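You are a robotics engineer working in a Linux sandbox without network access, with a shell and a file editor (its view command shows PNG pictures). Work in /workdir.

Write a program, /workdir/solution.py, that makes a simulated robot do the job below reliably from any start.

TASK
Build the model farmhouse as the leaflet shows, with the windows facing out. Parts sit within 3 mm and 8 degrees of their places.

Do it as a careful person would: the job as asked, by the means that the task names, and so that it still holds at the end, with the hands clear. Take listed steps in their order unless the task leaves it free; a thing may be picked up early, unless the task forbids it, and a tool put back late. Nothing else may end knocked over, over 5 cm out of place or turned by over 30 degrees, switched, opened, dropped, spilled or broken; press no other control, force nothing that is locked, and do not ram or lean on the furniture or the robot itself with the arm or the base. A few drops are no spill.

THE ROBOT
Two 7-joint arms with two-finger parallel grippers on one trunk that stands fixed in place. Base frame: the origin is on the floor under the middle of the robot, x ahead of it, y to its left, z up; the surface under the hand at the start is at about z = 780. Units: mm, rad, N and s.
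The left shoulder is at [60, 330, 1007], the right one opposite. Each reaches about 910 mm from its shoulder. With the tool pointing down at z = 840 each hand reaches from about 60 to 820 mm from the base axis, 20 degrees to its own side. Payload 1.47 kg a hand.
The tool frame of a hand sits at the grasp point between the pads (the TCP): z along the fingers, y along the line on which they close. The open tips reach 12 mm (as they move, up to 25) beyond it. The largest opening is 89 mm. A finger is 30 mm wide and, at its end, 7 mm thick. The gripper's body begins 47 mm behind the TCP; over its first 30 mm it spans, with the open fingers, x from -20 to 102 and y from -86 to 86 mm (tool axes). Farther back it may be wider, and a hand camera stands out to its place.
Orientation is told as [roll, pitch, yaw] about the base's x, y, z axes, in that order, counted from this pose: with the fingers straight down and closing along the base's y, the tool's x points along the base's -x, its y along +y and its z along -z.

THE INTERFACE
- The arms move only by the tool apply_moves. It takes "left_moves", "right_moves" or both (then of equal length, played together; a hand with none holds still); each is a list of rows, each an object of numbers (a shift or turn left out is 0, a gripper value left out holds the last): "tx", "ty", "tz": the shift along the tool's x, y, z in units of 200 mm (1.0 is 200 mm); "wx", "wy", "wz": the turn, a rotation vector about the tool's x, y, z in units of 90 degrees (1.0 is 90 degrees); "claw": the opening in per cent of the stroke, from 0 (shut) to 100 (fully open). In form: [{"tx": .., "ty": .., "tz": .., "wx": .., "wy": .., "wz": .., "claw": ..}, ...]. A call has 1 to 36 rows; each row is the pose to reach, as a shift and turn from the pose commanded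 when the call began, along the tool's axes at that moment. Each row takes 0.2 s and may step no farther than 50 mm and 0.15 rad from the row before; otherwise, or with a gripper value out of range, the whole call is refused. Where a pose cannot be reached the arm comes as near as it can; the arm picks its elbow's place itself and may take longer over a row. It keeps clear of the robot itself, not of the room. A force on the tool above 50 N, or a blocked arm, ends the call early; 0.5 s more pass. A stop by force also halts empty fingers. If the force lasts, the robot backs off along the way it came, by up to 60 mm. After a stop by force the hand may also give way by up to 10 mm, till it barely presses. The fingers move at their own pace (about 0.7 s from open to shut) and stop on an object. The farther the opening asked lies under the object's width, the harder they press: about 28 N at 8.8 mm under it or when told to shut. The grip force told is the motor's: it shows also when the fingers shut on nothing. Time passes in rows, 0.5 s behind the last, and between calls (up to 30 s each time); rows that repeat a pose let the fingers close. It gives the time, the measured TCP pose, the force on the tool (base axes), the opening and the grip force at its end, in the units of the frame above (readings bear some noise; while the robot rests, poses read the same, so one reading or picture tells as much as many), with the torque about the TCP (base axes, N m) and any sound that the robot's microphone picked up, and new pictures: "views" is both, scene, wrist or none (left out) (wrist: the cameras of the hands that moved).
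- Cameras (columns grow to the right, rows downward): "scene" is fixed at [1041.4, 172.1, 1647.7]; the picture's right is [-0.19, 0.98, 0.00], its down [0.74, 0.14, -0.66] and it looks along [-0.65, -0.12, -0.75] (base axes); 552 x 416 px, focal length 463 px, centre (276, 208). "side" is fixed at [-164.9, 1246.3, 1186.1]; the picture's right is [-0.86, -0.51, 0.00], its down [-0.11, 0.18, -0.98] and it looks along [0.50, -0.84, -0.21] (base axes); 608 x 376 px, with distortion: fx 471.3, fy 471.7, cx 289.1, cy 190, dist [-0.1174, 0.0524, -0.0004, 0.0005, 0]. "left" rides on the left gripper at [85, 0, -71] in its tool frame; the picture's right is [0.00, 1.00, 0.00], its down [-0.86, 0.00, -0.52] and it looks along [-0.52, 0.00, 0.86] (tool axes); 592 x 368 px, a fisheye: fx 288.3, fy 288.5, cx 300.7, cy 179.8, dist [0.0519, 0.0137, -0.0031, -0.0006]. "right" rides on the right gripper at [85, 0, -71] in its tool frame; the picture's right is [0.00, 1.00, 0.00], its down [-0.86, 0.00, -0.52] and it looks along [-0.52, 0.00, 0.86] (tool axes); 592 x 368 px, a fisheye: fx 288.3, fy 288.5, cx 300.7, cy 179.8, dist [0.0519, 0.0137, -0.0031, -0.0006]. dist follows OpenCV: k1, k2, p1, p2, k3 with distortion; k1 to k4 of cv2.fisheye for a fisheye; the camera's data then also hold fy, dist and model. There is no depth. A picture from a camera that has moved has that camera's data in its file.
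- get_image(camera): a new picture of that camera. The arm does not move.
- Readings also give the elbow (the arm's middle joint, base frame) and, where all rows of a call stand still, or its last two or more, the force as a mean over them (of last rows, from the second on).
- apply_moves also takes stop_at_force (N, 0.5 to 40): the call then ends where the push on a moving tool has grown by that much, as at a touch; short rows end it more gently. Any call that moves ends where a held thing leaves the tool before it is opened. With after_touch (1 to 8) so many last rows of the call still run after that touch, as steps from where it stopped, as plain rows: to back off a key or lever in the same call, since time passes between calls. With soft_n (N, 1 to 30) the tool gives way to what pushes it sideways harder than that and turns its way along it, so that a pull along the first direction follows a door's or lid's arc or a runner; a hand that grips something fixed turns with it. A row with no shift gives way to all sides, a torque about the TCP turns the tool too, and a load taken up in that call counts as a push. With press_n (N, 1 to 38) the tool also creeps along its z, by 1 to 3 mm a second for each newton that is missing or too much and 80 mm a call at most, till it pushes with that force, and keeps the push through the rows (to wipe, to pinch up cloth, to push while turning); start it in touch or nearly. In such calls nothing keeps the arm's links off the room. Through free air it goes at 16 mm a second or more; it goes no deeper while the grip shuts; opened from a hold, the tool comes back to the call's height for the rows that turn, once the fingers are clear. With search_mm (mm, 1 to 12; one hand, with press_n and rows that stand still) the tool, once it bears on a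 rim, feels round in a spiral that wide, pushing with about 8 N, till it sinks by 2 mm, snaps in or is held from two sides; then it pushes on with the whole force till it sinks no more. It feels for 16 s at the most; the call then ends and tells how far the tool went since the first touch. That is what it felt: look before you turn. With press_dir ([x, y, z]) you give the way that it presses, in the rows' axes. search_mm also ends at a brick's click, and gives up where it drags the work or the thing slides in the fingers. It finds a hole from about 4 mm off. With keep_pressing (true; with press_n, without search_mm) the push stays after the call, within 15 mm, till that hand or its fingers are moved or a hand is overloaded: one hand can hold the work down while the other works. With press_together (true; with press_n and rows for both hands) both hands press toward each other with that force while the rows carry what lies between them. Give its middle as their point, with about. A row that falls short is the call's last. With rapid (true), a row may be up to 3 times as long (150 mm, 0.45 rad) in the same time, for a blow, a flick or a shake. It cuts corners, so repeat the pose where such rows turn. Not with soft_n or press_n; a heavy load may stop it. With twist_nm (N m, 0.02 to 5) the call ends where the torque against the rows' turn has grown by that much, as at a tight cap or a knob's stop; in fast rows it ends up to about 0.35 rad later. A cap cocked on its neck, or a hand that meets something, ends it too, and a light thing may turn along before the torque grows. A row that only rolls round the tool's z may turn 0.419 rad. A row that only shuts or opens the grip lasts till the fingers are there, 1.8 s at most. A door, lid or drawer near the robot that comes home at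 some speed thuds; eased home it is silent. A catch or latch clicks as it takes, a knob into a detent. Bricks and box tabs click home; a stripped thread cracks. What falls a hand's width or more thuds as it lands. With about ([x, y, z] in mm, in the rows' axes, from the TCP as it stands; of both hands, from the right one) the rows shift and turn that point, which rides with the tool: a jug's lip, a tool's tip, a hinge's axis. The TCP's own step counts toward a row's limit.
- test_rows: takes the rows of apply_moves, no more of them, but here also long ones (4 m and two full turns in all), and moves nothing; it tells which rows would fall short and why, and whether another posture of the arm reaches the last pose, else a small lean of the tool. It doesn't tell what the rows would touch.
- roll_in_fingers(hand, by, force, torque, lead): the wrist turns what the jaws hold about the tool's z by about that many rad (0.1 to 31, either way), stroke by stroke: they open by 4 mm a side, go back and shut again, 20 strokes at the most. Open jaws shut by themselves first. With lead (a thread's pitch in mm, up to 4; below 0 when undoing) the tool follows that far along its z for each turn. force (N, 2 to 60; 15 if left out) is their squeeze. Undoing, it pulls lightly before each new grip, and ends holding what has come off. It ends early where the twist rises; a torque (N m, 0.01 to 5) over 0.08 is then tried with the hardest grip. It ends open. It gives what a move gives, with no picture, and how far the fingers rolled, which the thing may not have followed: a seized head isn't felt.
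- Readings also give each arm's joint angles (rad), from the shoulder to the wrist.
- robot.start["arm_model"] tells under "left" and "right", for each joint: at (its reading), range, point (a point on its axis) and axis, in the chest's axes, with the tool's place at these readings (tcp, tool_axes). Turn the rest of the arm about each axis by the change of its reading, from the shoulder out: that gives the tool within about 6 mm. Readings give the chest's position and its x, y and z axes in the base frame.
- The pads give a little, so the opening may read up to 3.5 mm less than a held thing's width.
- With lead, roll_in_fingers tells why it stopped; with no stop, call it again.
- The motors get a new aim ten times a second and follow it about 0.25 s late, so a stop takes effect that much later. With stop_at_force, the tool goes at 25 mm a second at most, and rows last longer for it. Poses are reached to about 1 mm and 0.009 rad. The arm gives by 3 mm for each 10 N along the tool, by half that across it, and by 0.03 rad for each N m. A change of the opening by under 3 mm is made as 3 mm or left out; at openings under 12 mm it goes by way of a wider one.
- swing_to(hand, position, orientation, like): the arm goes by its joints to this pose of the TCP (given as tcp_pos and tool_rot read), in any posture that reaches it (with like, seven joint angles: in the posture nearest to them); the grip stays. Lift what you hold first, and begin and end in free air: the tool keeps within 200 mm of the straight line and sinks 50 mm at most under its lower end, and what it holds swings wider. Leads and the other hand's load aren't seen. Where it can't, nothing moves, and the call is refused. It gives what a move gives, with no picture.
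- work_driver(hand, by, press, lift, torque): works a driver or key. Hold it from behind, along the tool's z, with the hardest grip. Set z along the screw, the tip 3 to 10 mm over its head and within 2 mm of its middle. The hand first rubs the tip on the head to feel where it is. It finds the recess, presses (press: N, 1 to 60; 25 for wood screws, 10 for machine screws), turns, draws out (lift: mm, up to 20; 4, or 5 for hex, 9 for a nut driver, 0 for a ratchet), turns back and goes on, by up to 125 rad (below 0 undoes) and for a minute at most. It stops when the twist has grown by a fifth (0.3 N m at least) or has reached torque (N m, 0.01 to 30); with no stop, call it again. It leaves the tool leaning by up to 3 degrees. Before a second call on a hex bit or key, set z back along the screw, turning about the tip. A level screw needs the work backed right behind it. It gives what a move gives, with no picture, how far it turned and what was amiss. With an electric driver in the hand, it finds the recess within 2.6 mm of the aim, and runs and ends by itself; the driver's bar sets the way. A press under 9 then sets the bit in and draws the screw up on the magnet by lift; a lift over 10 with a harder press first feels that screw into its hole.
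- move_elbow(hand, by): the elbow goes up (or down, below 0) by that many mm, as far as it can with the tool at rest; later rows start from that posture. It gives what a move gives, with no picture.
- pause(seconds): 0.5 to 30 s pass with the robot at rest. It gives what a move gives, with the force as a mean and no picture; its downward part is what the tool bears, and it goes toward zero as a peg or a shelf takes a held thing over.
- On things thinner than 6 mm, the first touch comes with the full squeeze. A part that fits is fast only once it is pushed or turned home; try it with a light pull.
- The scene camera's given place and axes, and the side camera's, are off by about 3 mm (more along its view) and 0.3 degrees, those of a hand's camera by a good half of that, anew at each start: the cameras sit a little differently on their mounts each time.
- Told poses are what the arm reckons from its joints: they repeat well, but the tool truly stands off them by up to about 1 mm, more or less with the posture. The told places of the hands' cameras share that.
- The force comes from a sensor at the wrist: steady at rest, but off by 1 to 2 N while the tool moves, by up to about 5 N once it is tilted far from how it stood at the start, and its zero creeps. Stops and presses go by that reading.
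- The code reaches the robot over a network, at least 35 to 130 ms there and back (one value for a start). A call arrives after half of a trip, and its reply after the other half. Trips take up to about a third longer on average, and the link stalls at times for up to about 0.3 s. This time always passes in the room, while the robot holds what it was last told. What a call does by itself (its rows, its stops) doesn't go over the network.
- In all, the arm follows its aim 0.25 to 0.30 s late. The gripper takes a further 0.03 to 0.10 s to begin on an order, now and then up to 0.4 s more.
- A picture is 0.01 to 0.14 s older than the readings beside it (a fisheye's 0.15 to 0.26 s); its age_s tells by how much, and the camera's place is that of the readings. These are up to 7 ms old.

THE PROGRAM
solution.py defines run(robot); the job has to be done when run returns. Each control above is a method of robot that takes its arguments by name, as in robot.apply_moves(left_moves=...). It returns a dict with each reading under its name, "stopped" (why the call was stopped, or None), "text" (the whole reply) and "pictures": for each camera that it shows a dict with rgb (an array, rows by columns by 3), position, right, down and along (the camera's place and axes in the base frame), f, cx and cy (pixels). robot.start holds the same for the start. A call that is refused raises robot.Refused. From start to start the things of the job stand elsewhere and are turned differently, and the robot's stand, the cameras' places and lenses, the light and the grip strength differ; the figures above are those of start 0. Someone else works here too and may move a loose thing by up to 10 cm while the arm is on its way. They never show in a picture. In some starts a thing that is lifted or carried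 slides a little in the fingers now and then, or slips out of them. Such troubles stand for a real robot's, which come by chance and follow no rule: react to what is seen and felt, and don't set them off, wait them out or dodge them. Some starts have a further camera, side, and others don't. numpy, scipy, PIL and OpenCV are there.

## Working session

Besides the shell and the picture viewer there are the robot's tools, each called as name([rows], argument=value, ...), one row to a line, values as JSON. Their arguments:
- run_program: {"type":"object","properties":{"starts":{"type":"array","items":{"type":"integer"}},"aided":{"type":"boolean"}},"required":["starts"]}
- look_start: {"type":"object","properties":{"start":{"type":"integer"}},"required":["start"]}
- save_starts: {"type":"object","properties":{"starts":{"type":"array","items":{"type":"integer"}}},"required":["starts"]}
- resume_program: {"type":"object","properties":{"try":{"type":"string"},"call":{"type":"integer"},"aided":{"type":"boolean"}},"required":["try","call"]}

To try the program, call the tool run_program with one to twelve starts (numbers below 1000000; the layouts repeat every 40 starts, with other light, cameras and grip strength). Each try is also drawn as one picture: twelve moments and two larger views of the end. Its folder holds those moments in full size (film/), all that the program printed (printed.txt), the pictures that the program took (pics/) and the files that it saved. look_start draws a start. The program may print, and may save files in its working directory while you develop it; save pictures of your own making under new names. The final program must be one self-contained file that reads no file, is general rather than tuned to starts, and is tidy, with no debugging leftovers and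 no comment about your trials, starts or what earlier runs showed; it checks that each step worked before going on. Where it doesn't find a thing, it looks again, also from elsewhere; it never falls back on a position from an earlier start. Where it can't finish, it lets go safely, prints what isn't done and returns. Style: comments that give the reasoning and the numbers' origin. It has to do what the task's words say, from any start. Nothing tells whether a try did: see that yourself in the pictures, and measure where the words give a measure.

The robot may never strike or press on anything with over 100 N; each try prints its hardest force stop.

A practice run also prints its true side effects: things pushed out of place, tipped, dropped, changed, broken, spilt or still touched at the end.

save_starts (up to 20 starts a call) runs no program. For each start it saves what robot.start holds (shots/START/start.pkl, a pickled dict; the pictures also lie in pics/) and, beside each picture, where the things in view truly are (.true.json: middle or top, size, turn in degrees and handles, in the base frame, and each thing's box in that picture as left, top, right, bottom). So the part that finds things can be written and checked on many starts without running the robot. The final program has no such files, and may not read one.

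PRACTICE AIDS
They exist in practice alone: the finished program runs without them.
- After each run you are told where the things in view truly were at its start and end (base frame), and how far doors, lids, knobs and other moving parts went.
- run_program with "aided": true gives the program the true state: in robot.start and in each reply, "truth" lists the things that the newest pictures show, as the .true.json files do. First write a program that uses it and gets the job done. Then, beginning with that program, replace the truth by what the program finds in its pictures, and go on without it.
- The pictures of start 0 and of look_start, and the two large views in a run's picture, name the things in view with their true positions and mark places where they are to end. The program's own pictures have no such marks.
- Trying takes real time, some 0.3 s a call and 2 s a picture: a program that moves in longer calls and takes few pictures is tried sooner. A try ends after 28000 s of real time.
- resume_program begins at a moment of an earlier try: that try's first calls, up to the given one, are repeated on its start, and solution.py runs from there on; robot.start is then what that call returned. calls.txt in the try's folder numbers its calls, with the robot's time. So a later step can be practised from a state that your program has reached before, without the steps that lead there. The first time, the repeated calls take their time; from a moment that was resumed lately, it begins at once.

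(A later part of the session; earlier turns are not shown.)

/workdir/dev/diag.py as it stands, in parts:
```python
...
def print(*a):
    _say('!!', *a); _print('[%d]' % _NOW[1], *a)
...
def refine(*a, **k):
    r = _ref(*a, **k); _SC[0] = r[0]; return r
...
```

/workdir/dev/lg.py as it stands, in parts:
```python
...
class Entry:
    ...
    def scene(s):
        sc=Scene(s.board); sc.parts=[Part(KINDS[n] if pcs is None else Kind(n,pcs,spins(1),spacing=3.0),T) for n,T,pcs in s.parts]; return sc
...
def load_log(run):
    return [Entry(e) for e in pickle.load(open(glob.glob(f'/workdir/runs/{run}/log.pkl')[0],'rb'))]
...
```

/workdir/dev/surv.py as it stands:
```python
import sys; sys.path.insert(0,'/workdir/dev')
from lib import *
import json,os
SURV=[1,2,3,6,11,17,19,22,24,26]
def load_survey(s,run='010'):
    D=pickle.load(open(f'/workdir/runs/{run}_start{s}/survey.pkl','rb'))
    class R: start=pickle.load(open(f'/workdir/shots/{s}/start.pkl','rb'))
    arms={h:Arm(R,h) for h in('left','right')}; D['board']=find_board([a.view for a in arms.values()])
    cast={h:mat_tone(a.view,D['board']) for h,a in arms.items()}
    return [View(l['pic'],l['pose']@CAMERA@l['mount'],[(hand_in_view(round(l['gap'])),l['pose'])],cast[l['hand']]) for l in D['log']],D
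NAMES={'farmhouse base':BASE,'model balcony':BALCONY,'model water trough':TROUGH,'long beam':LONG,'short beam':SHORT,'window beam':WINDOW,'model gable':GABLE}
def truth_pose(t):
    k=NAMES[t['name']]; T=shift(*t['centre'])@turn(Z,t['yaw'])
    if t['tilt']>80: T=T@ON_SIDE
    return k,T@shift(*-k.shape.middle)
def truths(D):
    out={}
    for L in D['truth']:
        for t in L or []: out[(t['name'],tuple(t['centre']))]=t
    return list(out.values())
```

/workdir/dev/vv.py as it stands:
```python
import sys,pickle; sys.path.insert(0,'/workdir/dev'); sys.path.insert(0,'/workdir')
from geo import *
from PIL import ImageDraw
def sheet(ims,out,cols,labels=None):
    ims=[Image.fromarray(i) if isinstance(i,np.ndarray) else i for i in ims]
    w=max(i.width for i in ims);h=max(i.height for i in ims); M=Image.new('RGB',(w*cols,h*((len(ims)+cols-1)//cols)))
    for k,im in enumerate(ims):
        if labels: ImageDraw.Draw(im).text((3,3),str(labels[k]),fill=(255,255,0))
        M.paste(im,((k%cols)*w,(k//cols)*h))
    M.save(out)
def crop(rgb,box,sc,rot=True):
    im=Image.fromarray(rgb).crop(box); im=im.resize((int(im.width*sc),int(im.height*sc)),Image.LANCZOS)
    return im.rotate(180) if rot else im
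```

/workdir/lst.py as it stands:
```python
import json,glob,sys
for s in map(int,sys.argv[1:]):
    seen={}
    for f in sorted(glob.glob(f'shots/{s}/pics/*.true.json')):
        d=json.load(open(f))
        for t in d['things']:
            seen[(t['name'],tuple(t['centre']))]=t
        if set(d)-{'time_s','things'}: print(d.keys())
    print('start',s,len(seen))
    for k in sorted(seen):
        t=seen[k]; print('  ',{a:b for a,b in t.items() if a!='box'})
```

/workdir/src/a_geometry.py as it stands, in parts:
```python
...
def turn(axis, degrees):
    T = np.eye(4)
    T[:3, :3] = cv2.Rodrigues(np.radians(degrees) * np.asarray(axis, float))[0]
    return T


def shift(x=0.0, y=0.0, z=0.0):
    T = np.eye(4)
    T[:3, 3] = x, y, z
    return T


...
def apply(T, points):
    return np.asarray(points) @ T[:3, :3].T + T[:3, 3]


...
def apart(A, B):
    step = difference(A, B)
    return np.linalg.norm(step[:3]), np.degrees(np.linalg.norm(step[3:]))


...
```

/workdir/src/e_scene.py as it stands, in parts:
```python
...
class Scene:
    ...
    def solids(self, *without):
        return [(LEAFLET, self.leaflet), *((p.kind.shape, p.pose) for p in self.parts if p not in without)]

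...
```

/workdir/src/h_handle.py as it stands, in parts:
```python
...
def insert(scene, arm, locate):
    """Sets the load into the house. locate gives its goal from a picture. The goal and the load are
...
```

View /workdir/start0/pics/000_scene.png

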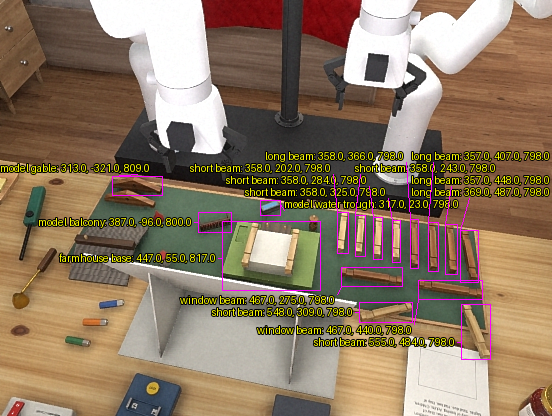

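```bash
cd /workdir && ls; ls runs/013_start13; cat dev/lib.py; cat dev/lst.py; cat dev/tplan.py; tail -n 45 runs/013_start13/diag.txt
```

```text
__pycache__
build.sh
dev
lst.py
mont.py
pics
runs
shots
solution.py
src
start0
stats.py
calls.txt
diag.txt
film
film.png
log.pkl
pics
printed.txt
solution.py
import sys,glob,pickle,time
sys.path[:0]=['/workdir/src','/workdir/dev']
for _f in sorted(glob.glob('/workdir/src/[a-z]_*.py')): exec(compile(open(_f).read(),_f,'exec'))
from PIL import Image, ImageDraw
from vv import sheet
def overlay(view,items,others=(),box=None,sc=3,centre=None,half=(80,60),match=False,gain=1.0,rot=True):
    if box is None:
        if centre is None: centre=apply(items[0][1],items[0][0].middle)
        c=view.project(np.array(centre,float)); box=(int(c[0]-half[0]),int(c[1]-half[1]),int(c[0]-half[0])+2*half[0],int(c[1]-half[1])+2*half[1])
    im=Image.fromarray(np.clip(view.rgb*float(gain),0,255).astype(np.uint8)).crop(box); im=im.resize((int(im.width*sc),int(im.height*sc)),Image.BICUBIC); d=ImageDraw.Draw(im)
    for k,(sh,T) in enumerate(items):
        vis=visible_edges(sh,T,view,[o for j,o in enumerate(items) if j!=k]+list(others))
        if len(vis[0])==0: continue
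        px=(view.project(apply(T,sh.edge[vis[0]]))+.5-box[:2])*sc
        for (u,v),o in zip(px,vis[1]):
            col=(0,255,255) if o else (255,0,255)
            d.rectangle([u-.5,v-.5,u+.5,v+.5],fill=col) if sc>=2 else d.point([u,v],fill=col)
    return im.rotate(180) if rot else im
import sys; sys.path.insert(0,'/workdir/dev')
from surv import *
KINDS={k.name:k for k in KIT+[WINDOW]}
def scene_of(s):
    D=pickle.load(open(f'/workdir/runs/010_start{s}/survey.pkl','rb'))
    class R: start=pickle.load(open(f'/workdir/shots/{s}/start.pkl','rb'))
    arms=[Arm(R,h) for h in('left','right')]; sc=Scene(find_board([a.view for a in arms]))
    sc.parts=[Part(KINDS[n],KINDS[n].settled(T)) for n,T in pickle.load(open(f'/workdir/dev/det/det{s}.pkl','rb'))]
    for t in truths(D):
        if t['name']=='window beam':
            p=min((p for p in sc.parts if p.kind is LONG),key=lambda p:np.linalg.norm(p.middle-t['centre'])); p.kind=WINDOW
    return sc,arms
if __name__=='__main__':
  t=time.time(); print({k.name:len(grasps(k)[0]) for k in KINDS.values() if k.pinches},time.time()-t)
  for s in map(int,sys.argv[1:]):
    sc,arms=scene_of(s); print('==',s)
    for kind,parent,place in STEPS:
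        t=time.time(); P=[p for p in sc.parts if p.kind is parent][0]; goals=P.pose@place@kind.twins; best=None
        loose=[p for p in sc.parts if p.kind is kind and p.place is None]
        for p in loose:
            for a in arms: best=plan_carry(sc,a,p,goals,best.cost if best else np.inf) or best
        if best:
            T=best.part.pose@best.tool; U=best.goal@best.tool
            print('%-12s %-5s cost %.2f gap %.0f/%.0f tilt %.0f %.0f tipz %.1f aside %s  %.1fs'%(kind.name,best.arm.name,best.cost,best.gap,best.width,np.degrees(np.arccos(min(1,-T[2,2]))),np.degrees(np.arccos(min(1,-U[2,2]))),apply(T,[0,0,tip_of(best.width)])[2]-789,apply(best.tool,[0,0,tip_of(best.width)]).round(1),time.time()-t)); p=best.part
        else: p=loose[0]; print(kind.name,'NO PLAN %.1fs'%(time.time()-t),[(q.middle.round(),q.pose[2,2].round(2)) for q in loose][:2])
        p.pose=goals[0]; p.place=place
[ 546|269]   lower 0.8 off 0.6 0.2 -0.0 / -0.1 0.1 0.2 F 0.2 0.0 0.3 stopped in row 13
[ 550|272]   confirm house 0.21 0.0 0.0 0.0 / 0.0 0.0 0.0
[ 550|272] !! the house is no longer where it was
[ 562|278] FIND 3 views; missing ['house']
[ 606|304] FIND 12 views; missing ['house']
[ 656|332] FIND 12 views; missing ['house']
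[ 656|332] !! the house is not to be seen
[ 706|360] FIND 12 views; missing []
[ 718|362] GRASP right roof at 567 -149 929 cost 0.6 gap 24 tilt 1/0 lean 0 tip 0 0 35 -> 564 -150 900 real 923
[ 721|364]   confirm roof 0.61 0.2 -0.1 -1.4 / 0.3 -1.0 -0.5
[ 725|365]   lower -0.1 off -0.8 -0.7 0.0 / 0.0 0.3 -0.1 F 0.4 0.3 0.1 -
[ 729|369]   load 0.57 0.6 0.1 0.1 / -0.0 0.2 -0.1 gap 16.0
[ 729|369]   confirm house 0.25 0.4 0.1 0.4 / -0.0 0.4 0.6
[ 731|370]   load 0.55 -0.0 -0.1 -0.0 / -0.1 0.1 -0.1 gap 16.0
[ 731|370]   confirm house 0.28 -0.1 -0.1 0.5 / -0.1 0.1 -0.1
[ 736|372]   lower -0.4 off 0.6 0.3 -0.0 / -0.1 -0.4 -0.0 F -0.3 -0.1 0.3 stopped in row 16
[ 741|375]   confirm house 0.21 0.0 0.0 0.0 / 0.0 0.0 0.0
[ 741|375] !! the house is no longer where it was
[ 753|381] FIND 3 views; missing ['house']
[ 798|407] FIND 12 views; missing ['house']
[ 849|435] FIND 12 views; missing ['house']
[ 849|435] !! the house is not to be seen
[ 899|463] FIND 12 views; missing ['house']
[ 950|491] FIND 12 views; missing ['house']
[ 950|491] !! the house is not to be seen
[1004|519] FIND 12 views; missing ['house']
[1056|547] FIND 12 views; missing ['house']
[1056|547] !! the house is not to be seen
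[1111|575] FIND 12 views; missing []
[1121|577] GRASP right roof at 566 -150 928 cost 0.7 gap 24 tilt 0/0 lean 0 tip 0 0 35 -> 565 -150 900 real 1341
[1125|579]   confirm roof 0.62 0.2 0.1 0.2 / -0.3 -0.1 -0.0
[1129|580]   lower -0.5 off 0.3 -0.3 0.0 / 0.4 0.0 0.1 F 0.0 0.1 -0.4 -
[1133|584]   load 0.60 -0.5 0.1 0.5 / -0.5 -0.1 -0.0 gap 16.0
[1133|584]   confirm house 0.25 0.2 -0.1 0.5 / -0.2 0.6 0.3
[1136|585]   load 0.63 -0.1 -0.1 0.1 / -0.1 0.1 -0.1 gap 16.0
[1136|585]   confirm house 0.30 0.0 -0.1 0.1 / -0.0 0.1 0.1
[1141|587]   lower 0.2 off 0.1 0.4 0.0 / 0.0 -0.2 0.2 F 0.0 0.3 0.0 stopped in row 15
[1145|590]   confirm house 0.21 0.0 0.0 0.0 / 0.0 0.0 0.0
[1145|590] !! the house is no longer where it was
[1157|596] FIND 3 views; missing ['house']
[1200|622] FIND 12 views; missing ['house']
[1252|650] FIND 12 views; missing ['house']
[1252|650] !! the house is not to be seen
[1252|650] !! Not done: the roof could not be set in. Still to be set in: roof, turret, chimney, spire.
[1260|652] END real 1486cat: dev/lst.py: No such file or directory
```

```bash
cd /workdir; cat lst.py; ls pics shots | head -60; cat dev/surv.py
```

```text
import json,glob,sys
for s in map(int,sys.argv[1:]):
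    seen={}
    for f in sorted(glob.glob(f'shots/{s}/pics/*.true.json')):
        d=json.load(open(f))
        for t in d['things']:
            seen[(t['name'],tuple(t['centre']))]=t
        if set(d)-{'time_s','things'}: print(d.keys())
    print('start',s,len(seen))
    for k in sorted(seen):
        t=seen[k]; print('  ',{a:b for a,b in t.items() if a!='box'})
pics:
m1.png
m2.png
s0_left.png
s0_right.png
s0_scene.png
s0_side.png

shots:
0
1
10
11
12
13
14
15
16
17
18
19
2
20
21
22
23
24
25
26
27
28
29
3
4
5
6
7
8
9
import sys; sys.path.insert(0,'/workdir/dev')
from lib import *
import json,os
SURV=[1,2,3,6,11,17,19,22,24,26]
def load_survey(s,run='010'):
    D=pickle.load(open(f'/workdir/runs/{run}_start{s}/survey.pkl','rb'))
    class R: start=pickle.load(open(f'/workdir/shots/{s}/start.pkl','rb'))
    arms={h:Arm(R,h) for h in('left','right')}; D['board']=find_board([a.view for a in arms.values()])
    cast={h:mat_tone(a.view,D['board']) for h,a in arms.items()}
    return [View(l['pic'],l['pose']@CAMERA@l['mount'],[(hand_in_view(round(l['gap'])),l['pose'])],cast[l['hand']]) for l in D['log']],D
NAMES={'farmhouse base':BASE,'model balcony':BALCONY,'model water trough':TROUGH,'long beam':LONG,'short beam':SHORT,'window beam':WINDOW,'model gable':GABLE}
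def truth_pose(t):
    k=NAMES[t['name']]; T=shift(*t['centre'])@turn(Z,t['yaw'])
    if t['tilt']>80: T=T@ON_SIDE
    return k,T@shift(*-k.shape.middle)
def truths(D):
    out={}
    for L in D['truth']:
        for t in L or []: out[(t['name'],tuple(t['centre']))]=t
    return list(out.values())
```

View /workdir/runs/013_start13/film.png

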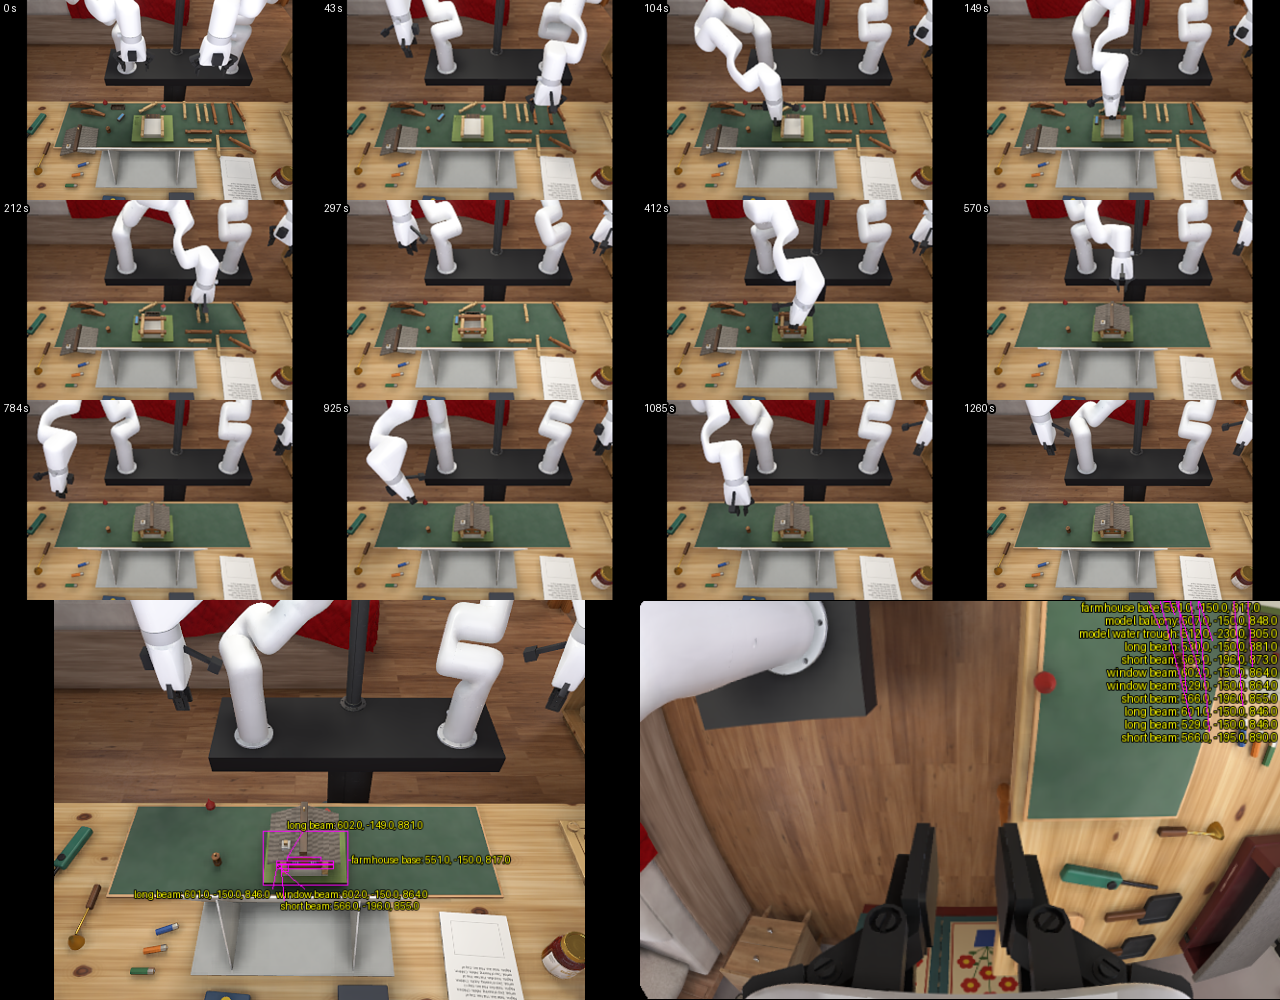

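```bash
cd /workdir && grep -E "lower|load|PLACED" runs/013_start0/diag.txt | awk '/lower/ && !/stopped/ {next} {print}' | cut -c11-92 | sed -n 14,112p
```

```text
   load 0.38 0.2 0.0 -0.2 / -0.0 0.0 -0.0 gap 13.9
   lower 1.5 off 0.0 -0.4 0.0 / 0.0 0.1 0.2 F 0.1 0.7 0.6 stopped in row 12
 PLACED long beam seen off by 0.2 0.6 0.7 / -0.1 -0.4 0.1 house 461.9 55.2 790.2 -
   load 0.41 -0.6 0.1 0.2 / 0.0 -0.0 0.1 gap 13.9
   load 0.40 -0.1 0.0 0.1 / 0.0 -0.1 -0.0 gap 13.9
   lower 2.7 off -0.3 0.1 -0.0 / -0.1 -0.1 -0.1 F -0.1 0.6 0.0 stopped in row 11
   load 0.42 0.1 0.0 -0.1 / -0.0 0.0 -0.0 gap 13.9
   lower 3.4 off -0.1 0.3 -0.0 / -0.3 -0.0 -0.1 F -0.2 0.4 0.2 stopped in row 11
   load 0.42 0.2 0.0 -0.2 / -0.0 0.1 -0.0 gap 13.9
   lower 3.5 off 0.5 0.8 0.0 / -0.4 0.0 0.4 F -0.4 0.5 -0.2 stopped in row 12
   load 0.41 -0.2 -0.0 0.2 / -0.0 -0.1 -0.0 gap 13.9
   lower 3.7 off 0.6 -0.3 0.0 / 0.1 -0.2 -0.1 F -0.5 0.4 0.2 stopped in row 10
   load 0.40 0.3 -0.0 -0.3 / 0.0 0.1 0.0 gap 13.9
   lower 0.0 off 0.2 -0.3 0.0 / -0.2 -0.2 -0.1 F -0.1 0.4 0.4 stopped in row 14
 PLACED long beam seen off by -0.3 -0.4 0.0 / 0.7 0.0 -0.3 house 462.1 55.2 789.9 
   load 0.41 0.1 -0.0 0.2 / -0.1 -0.0 0.2 gap 13.9
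   load 0.47 0.2 -0.1 -0.3 / -0.1 0.0 -0.0 gap 13.9
   lower 3.4 off 0.3 0.2 -0.0 / -0.1 -0.1 0.2 F -0.2 0.6 -0.1 stopped in row 10
   load 0.47 0.1 0.0 -0.1 / -0.0 -0.0 -0.0 gap 13.9
   lower 2.4 off 0.3 -0.0 0.0 / 0.4 -0.1 0.3 F -0.2 0.3 0.0 stopped in row 11
   load 0.45 0.0 0.0 -0.0 / -0.0 0.0 0.0 gap 13.9
   lower 3.0 off 0.2 -0.0 0.0 / 0.1 -0.1 0.3 F -0.3 0.8 0.0 stopped in row 11
   load 0.46 0.0 0.0 -0.0 / -0.0 0.0 -0.0 gap 13.9
   lower 4.3 off 0.4 -0.2 0.0 / -0.1 0.0 -0.3 F -0.3 0.8 -0.1 stopped in row 12
   load 0.47 -0.0 0.0 0.0 / -0.1 0.0 -0.0 gap 13.9
   lower 3.4 off -0.1 -0.3 0.0 / 0.0 -0.0 -0.2 F -0.5 0.6 0.2 stopped in row 12
   load 0.47 0.0 0.0 0.0 / -0.0 -0.0 -0.1 gap 13.9
   lower 1.2 off -0.2 0.0 -0.0 / -0.1 0.1 0.2 F -0.6 0.5 0.2 stopped in row 15
   load 0.39 -0.0 0.0 0.5 / 0.0 0.1 0.1 gap 13.9
   load 0.44 0.0 -0.0 0.1 / -0.0 -0.2 0.0 gap 13.9
   lower 2.9 off 0.4 -1.1 -0.0 / 0.3 0.0 0.2 F -0.5 0.5 -0.1 stopped in row 11
   load 0.45 -0.0 0.0 0.0 / -0.0 0.0 0.0 gap 13.9
   lower 0.3 off 0.8 -0.3 -0.0 / 0.2 -0.0 0.1 F -0.7 0.7 0.5 stopped in row 14
 PLACED short beam seen off by 0.4 0.8 0.1 / -0.1 0.3 0.1 house 461.6 54.8 789.8 -
   load 0.55 -0.0 0.0 0.3 / 0.0 -0.1 0.1 gap 13.9
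   load 0.52 0.1 -0.0 -0.2 / -0.0 0.0 -0.0 gap 13.9
   lower 2.5 off 0.9 -0.2 -0.0 / 0.4 0.1 -0.2 F -0.4 0.6 -0.2 stopped in row 12
   load 0.52 0.0 0.0 -0.0 / -0.0 0.0 0.0 gap 13.9
   lower -0.0 off 0.7 -0.2 -0.0 / -0.1 -0.2 -0.2 F -0.4 0.6 0.4 stopped in row 15
 PLACED short beam seen off by 0.3 0.8 0.2 / 0.4 0.4 -0.1 house 462.0 55.6 789.7 -
   load 0.42 0.4 -0.5 -0.6 / -0.0 0.6 -0.0 gap 15.1
   load 0.44 -0.8 -0.0 0.7 / -0.0 -0.3 0.1 gap 15.1
   lower 1.4 off -0.6 -0.7 -0.0 / -0.1 -0.2 -0.3 F -0.3 0.8 0.9 stopped in row 15
 PLACED window beam seen off by 1.0 -0.2 1.6 / -0.2 -1.4 -0.1 house 462.1 55.2 790
   load 0.41 -0.4 0.6 0.8 / 0.0 0.4 0.1 gap 15.1
   load 0.39 0.0 0.1 0.0 / 0.0 -0.0 0.0 gap 15.1
   lower -0.5 off 0.3 -0.2 0.0 / -0.2 -0.2 -0.1 F -0.2 0.8 1.4 stopped in row 15
 PLACED window beam seen off by 0.2 0.6 0.0 / 0.5 -0.6 -0.1 house 462.7 54.7 790.1
   load 0.44 0.1 0.0 0.6 / -0.0 0.1 -0.0 gap 13.9
   load 0.50 -0.1 -0.1 0.1 / 0.0 -0.1 0.1 gap 13.9
   lower 0.4 off -0.1 -0.2 -0.0 / 0.2 0.1 0.4 F -0.1 0.4 0.4 stopped in row 15
 PLACED short beam seen off by -0.1 0.0 0.2 / -0.0 0.1 0.4 house 461.2 55.3 789.4 
   load 0.46 -0.5 -0.1 0.8 / -0.0 -0.1 -0.1 gap 13.9
   load 0.50 -0.0 0.0 0.1 / -0.0 -0.1 0.1 gap 13.9
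   lower -0.2 off -0.3 0.6 0.0 / -0.2 -0.0 -0.1 F 0.0 0.3 0.2 stopped in row 15
 PLACED short beam seen off by -0.0 -0.4 -0.0 / 0.2 -0.6 -0.0 house 461.2 55.9 789
   load 0.38 -0.1 0.0 0.2 / -0.0 0.3 0.1 gap 13.9
   load 0.40 -0.2 0.0 0.3 / -0.0 -0.2 -0.0 gap 13.9
   lower 1.2 off -0.3 -0.5 -0.0 / 0.3 -0.2 0.1 F 0.0 0.8 1.6 stopped in row 15
 PLACED long beam seen off by 1.3 -0.3 0.9 / -0.2 -0.7 0.3 house 462.5 55.0 790.1 
   load 0.44 0.2 0.1 0.2 / 0.1 0.3 -0.1 gap 13.9
   load 0.44 0.0 0.0 0.1 / 0.0 0.0 0.1 gap 13.9
   lower -0.0 off 0.1 -0.8 0.0 / -0.2 0.1 -0.3 F 0.0 0.8 1.5 stopped in row 15
 PLACED long beam seen off by 0.4 0.1 0.2 / -0.4 -0.5 -0.6 house 463.1 54.7 790.2 
   load 0.54 -0.6 -0.0 0.8 / 0.1 0.0 0.1 gap 13.9
   load 0.57 0.1 0.0 -0.1 / 0.0 0.1 0.0 gap 13.9
   lower 0.8 off 0.8 -0.4 -0.0 / -0.4 0.2 -0.1 F -0.4 1.1 1.4 stopped in row 15
 PLACED short beam seen off by 0.5 0.9 1.4 / 0.8 0.4 0.0 house 461.9 55.4 789.5 -8
   load 0.53 -0.2 -0.0 0.3 / 0.1 0.2 0.1 gap 13.9
   load 0.54 0.1 -0.0 0.0 / 0.0 -0.0 -0.0 gap 13.9
   lower 0.1 off 0.2 -0.0 -0.0 / 0.0 -0.1 0.0 F 0.0 1.1 1.0 stopped in row 15
 PLACED short beam seen off by -0.1 0.5 0.0 / 0.6 -0.1 0.1 house 462.1 55.8 790.0 
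   load 0.58 -0.6 -0.1 -0.1 / -0.1 -0.1 0.0 gap 13.9
   load 0.57 -0.1 0.0 0.1 / -0.1 0.1 -0.0 gap 13.9
   lower 0.8 off 0.6 -0.0 0.0 / 0.1 -0.1 0.1 F -0.2 1.0 0.4 stopped in row 13
 PLACED gable seen off by 0.7 0.6 1.1 / 0.4 -1.4 0.2 house 461.9 54.6 790.0 -90.0
   load 0.60 0.3 -0.1 -0.7 / -0.1 0.1 0.1 gap 13.9
   load 0.58 0.0 0.1 -0.1 / -0.1 0.1 -0.0 gap 13.9
   lower 0.7 off -0.3 -0.7 0.0 / -0.1 -0.0 0.1 F -0.4 1.3 1.0 stopped in row 14
 PLACED gable seen off by 1.0 -0.2 1.1 / 0.4 -0.7 0.0 house 462.4 55.0 789.4 -89.9
   load 0.59 1.2 -0.1 -0.4 / -0.0 0.1 -0.1 gap 16.0
   load 0.61 -0.0 -0.1 0.0 / -0.0 -0.0 -0.0 gap 16.0
   lower 0.4 off 0.1 -0.2 -0.0 / -0.1 0.0 0.1 F 0.0 0.4 -0.2 stopped in row 15
```

```bash
cd /workdir && cat > /tmp/t1.py <<'E'
import sys; sys.path.insert(0,'/workdir/dev')
from lg import *
rng=np.random.default_rng(0)
for run in ('013_start0','013_start13'):
    L=[e for e in load_log(run) if e.what=='confirm' and e.name in('house','base')]
    L=[e for e in L if e.call<275][::3]
    good=[];bad=[]
    for e in L:
        h=e.part; so=e.scene.solids(h)
        good.append(refine(h.kind,h.pose,[e.view],so,(2,2,1.5,.3,.3,1))[0])
        b=[]
        for d in (8,20,60):
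            a=rng.uniform(0,360); T=shift(*d*apply(turn(Z,a),X))@h.pose
            s,U=refine(h.kind,T,[e.view],so,(2,2,1.5,.3,.3,1)); b.append(s if apart(U,h.pose)[0]>2 else 0)
        bad.append(max(b))
    print(run); print(np.round(good,2)); print(np.round(bad,2))
E
python /tmp/t1.py
```

```text
013_start0
[0.68 0.7  0.6  0.64 0.59 0.6  0.65 0.62 0.66 0.63 0.55 0.48 0.51 0.53
 0.52 0.46 0.44 0.48 0.46]
[0.28 0.23 0.18 0.17 0.12 0.11 0.18 0.09 0.1  0.3  0.17 0.18 0.19 0.13
 0.14 0.13 0.13 0.19 0.08]
013_start13
[0.7  0.74 0.67 0.6  0.67 0.66 0.66 0.57 0.51 0.54 0.52 0.51 0.47 0.51
 0.48 0.44 0.37 0.29]
[0.25 0.2  0.17 0.25 0.14 0.22 0.17 0.21 0.22 0.14 0.14 0.2  0.17 0.14
 0.15 0.18 0.16 0.12]
```

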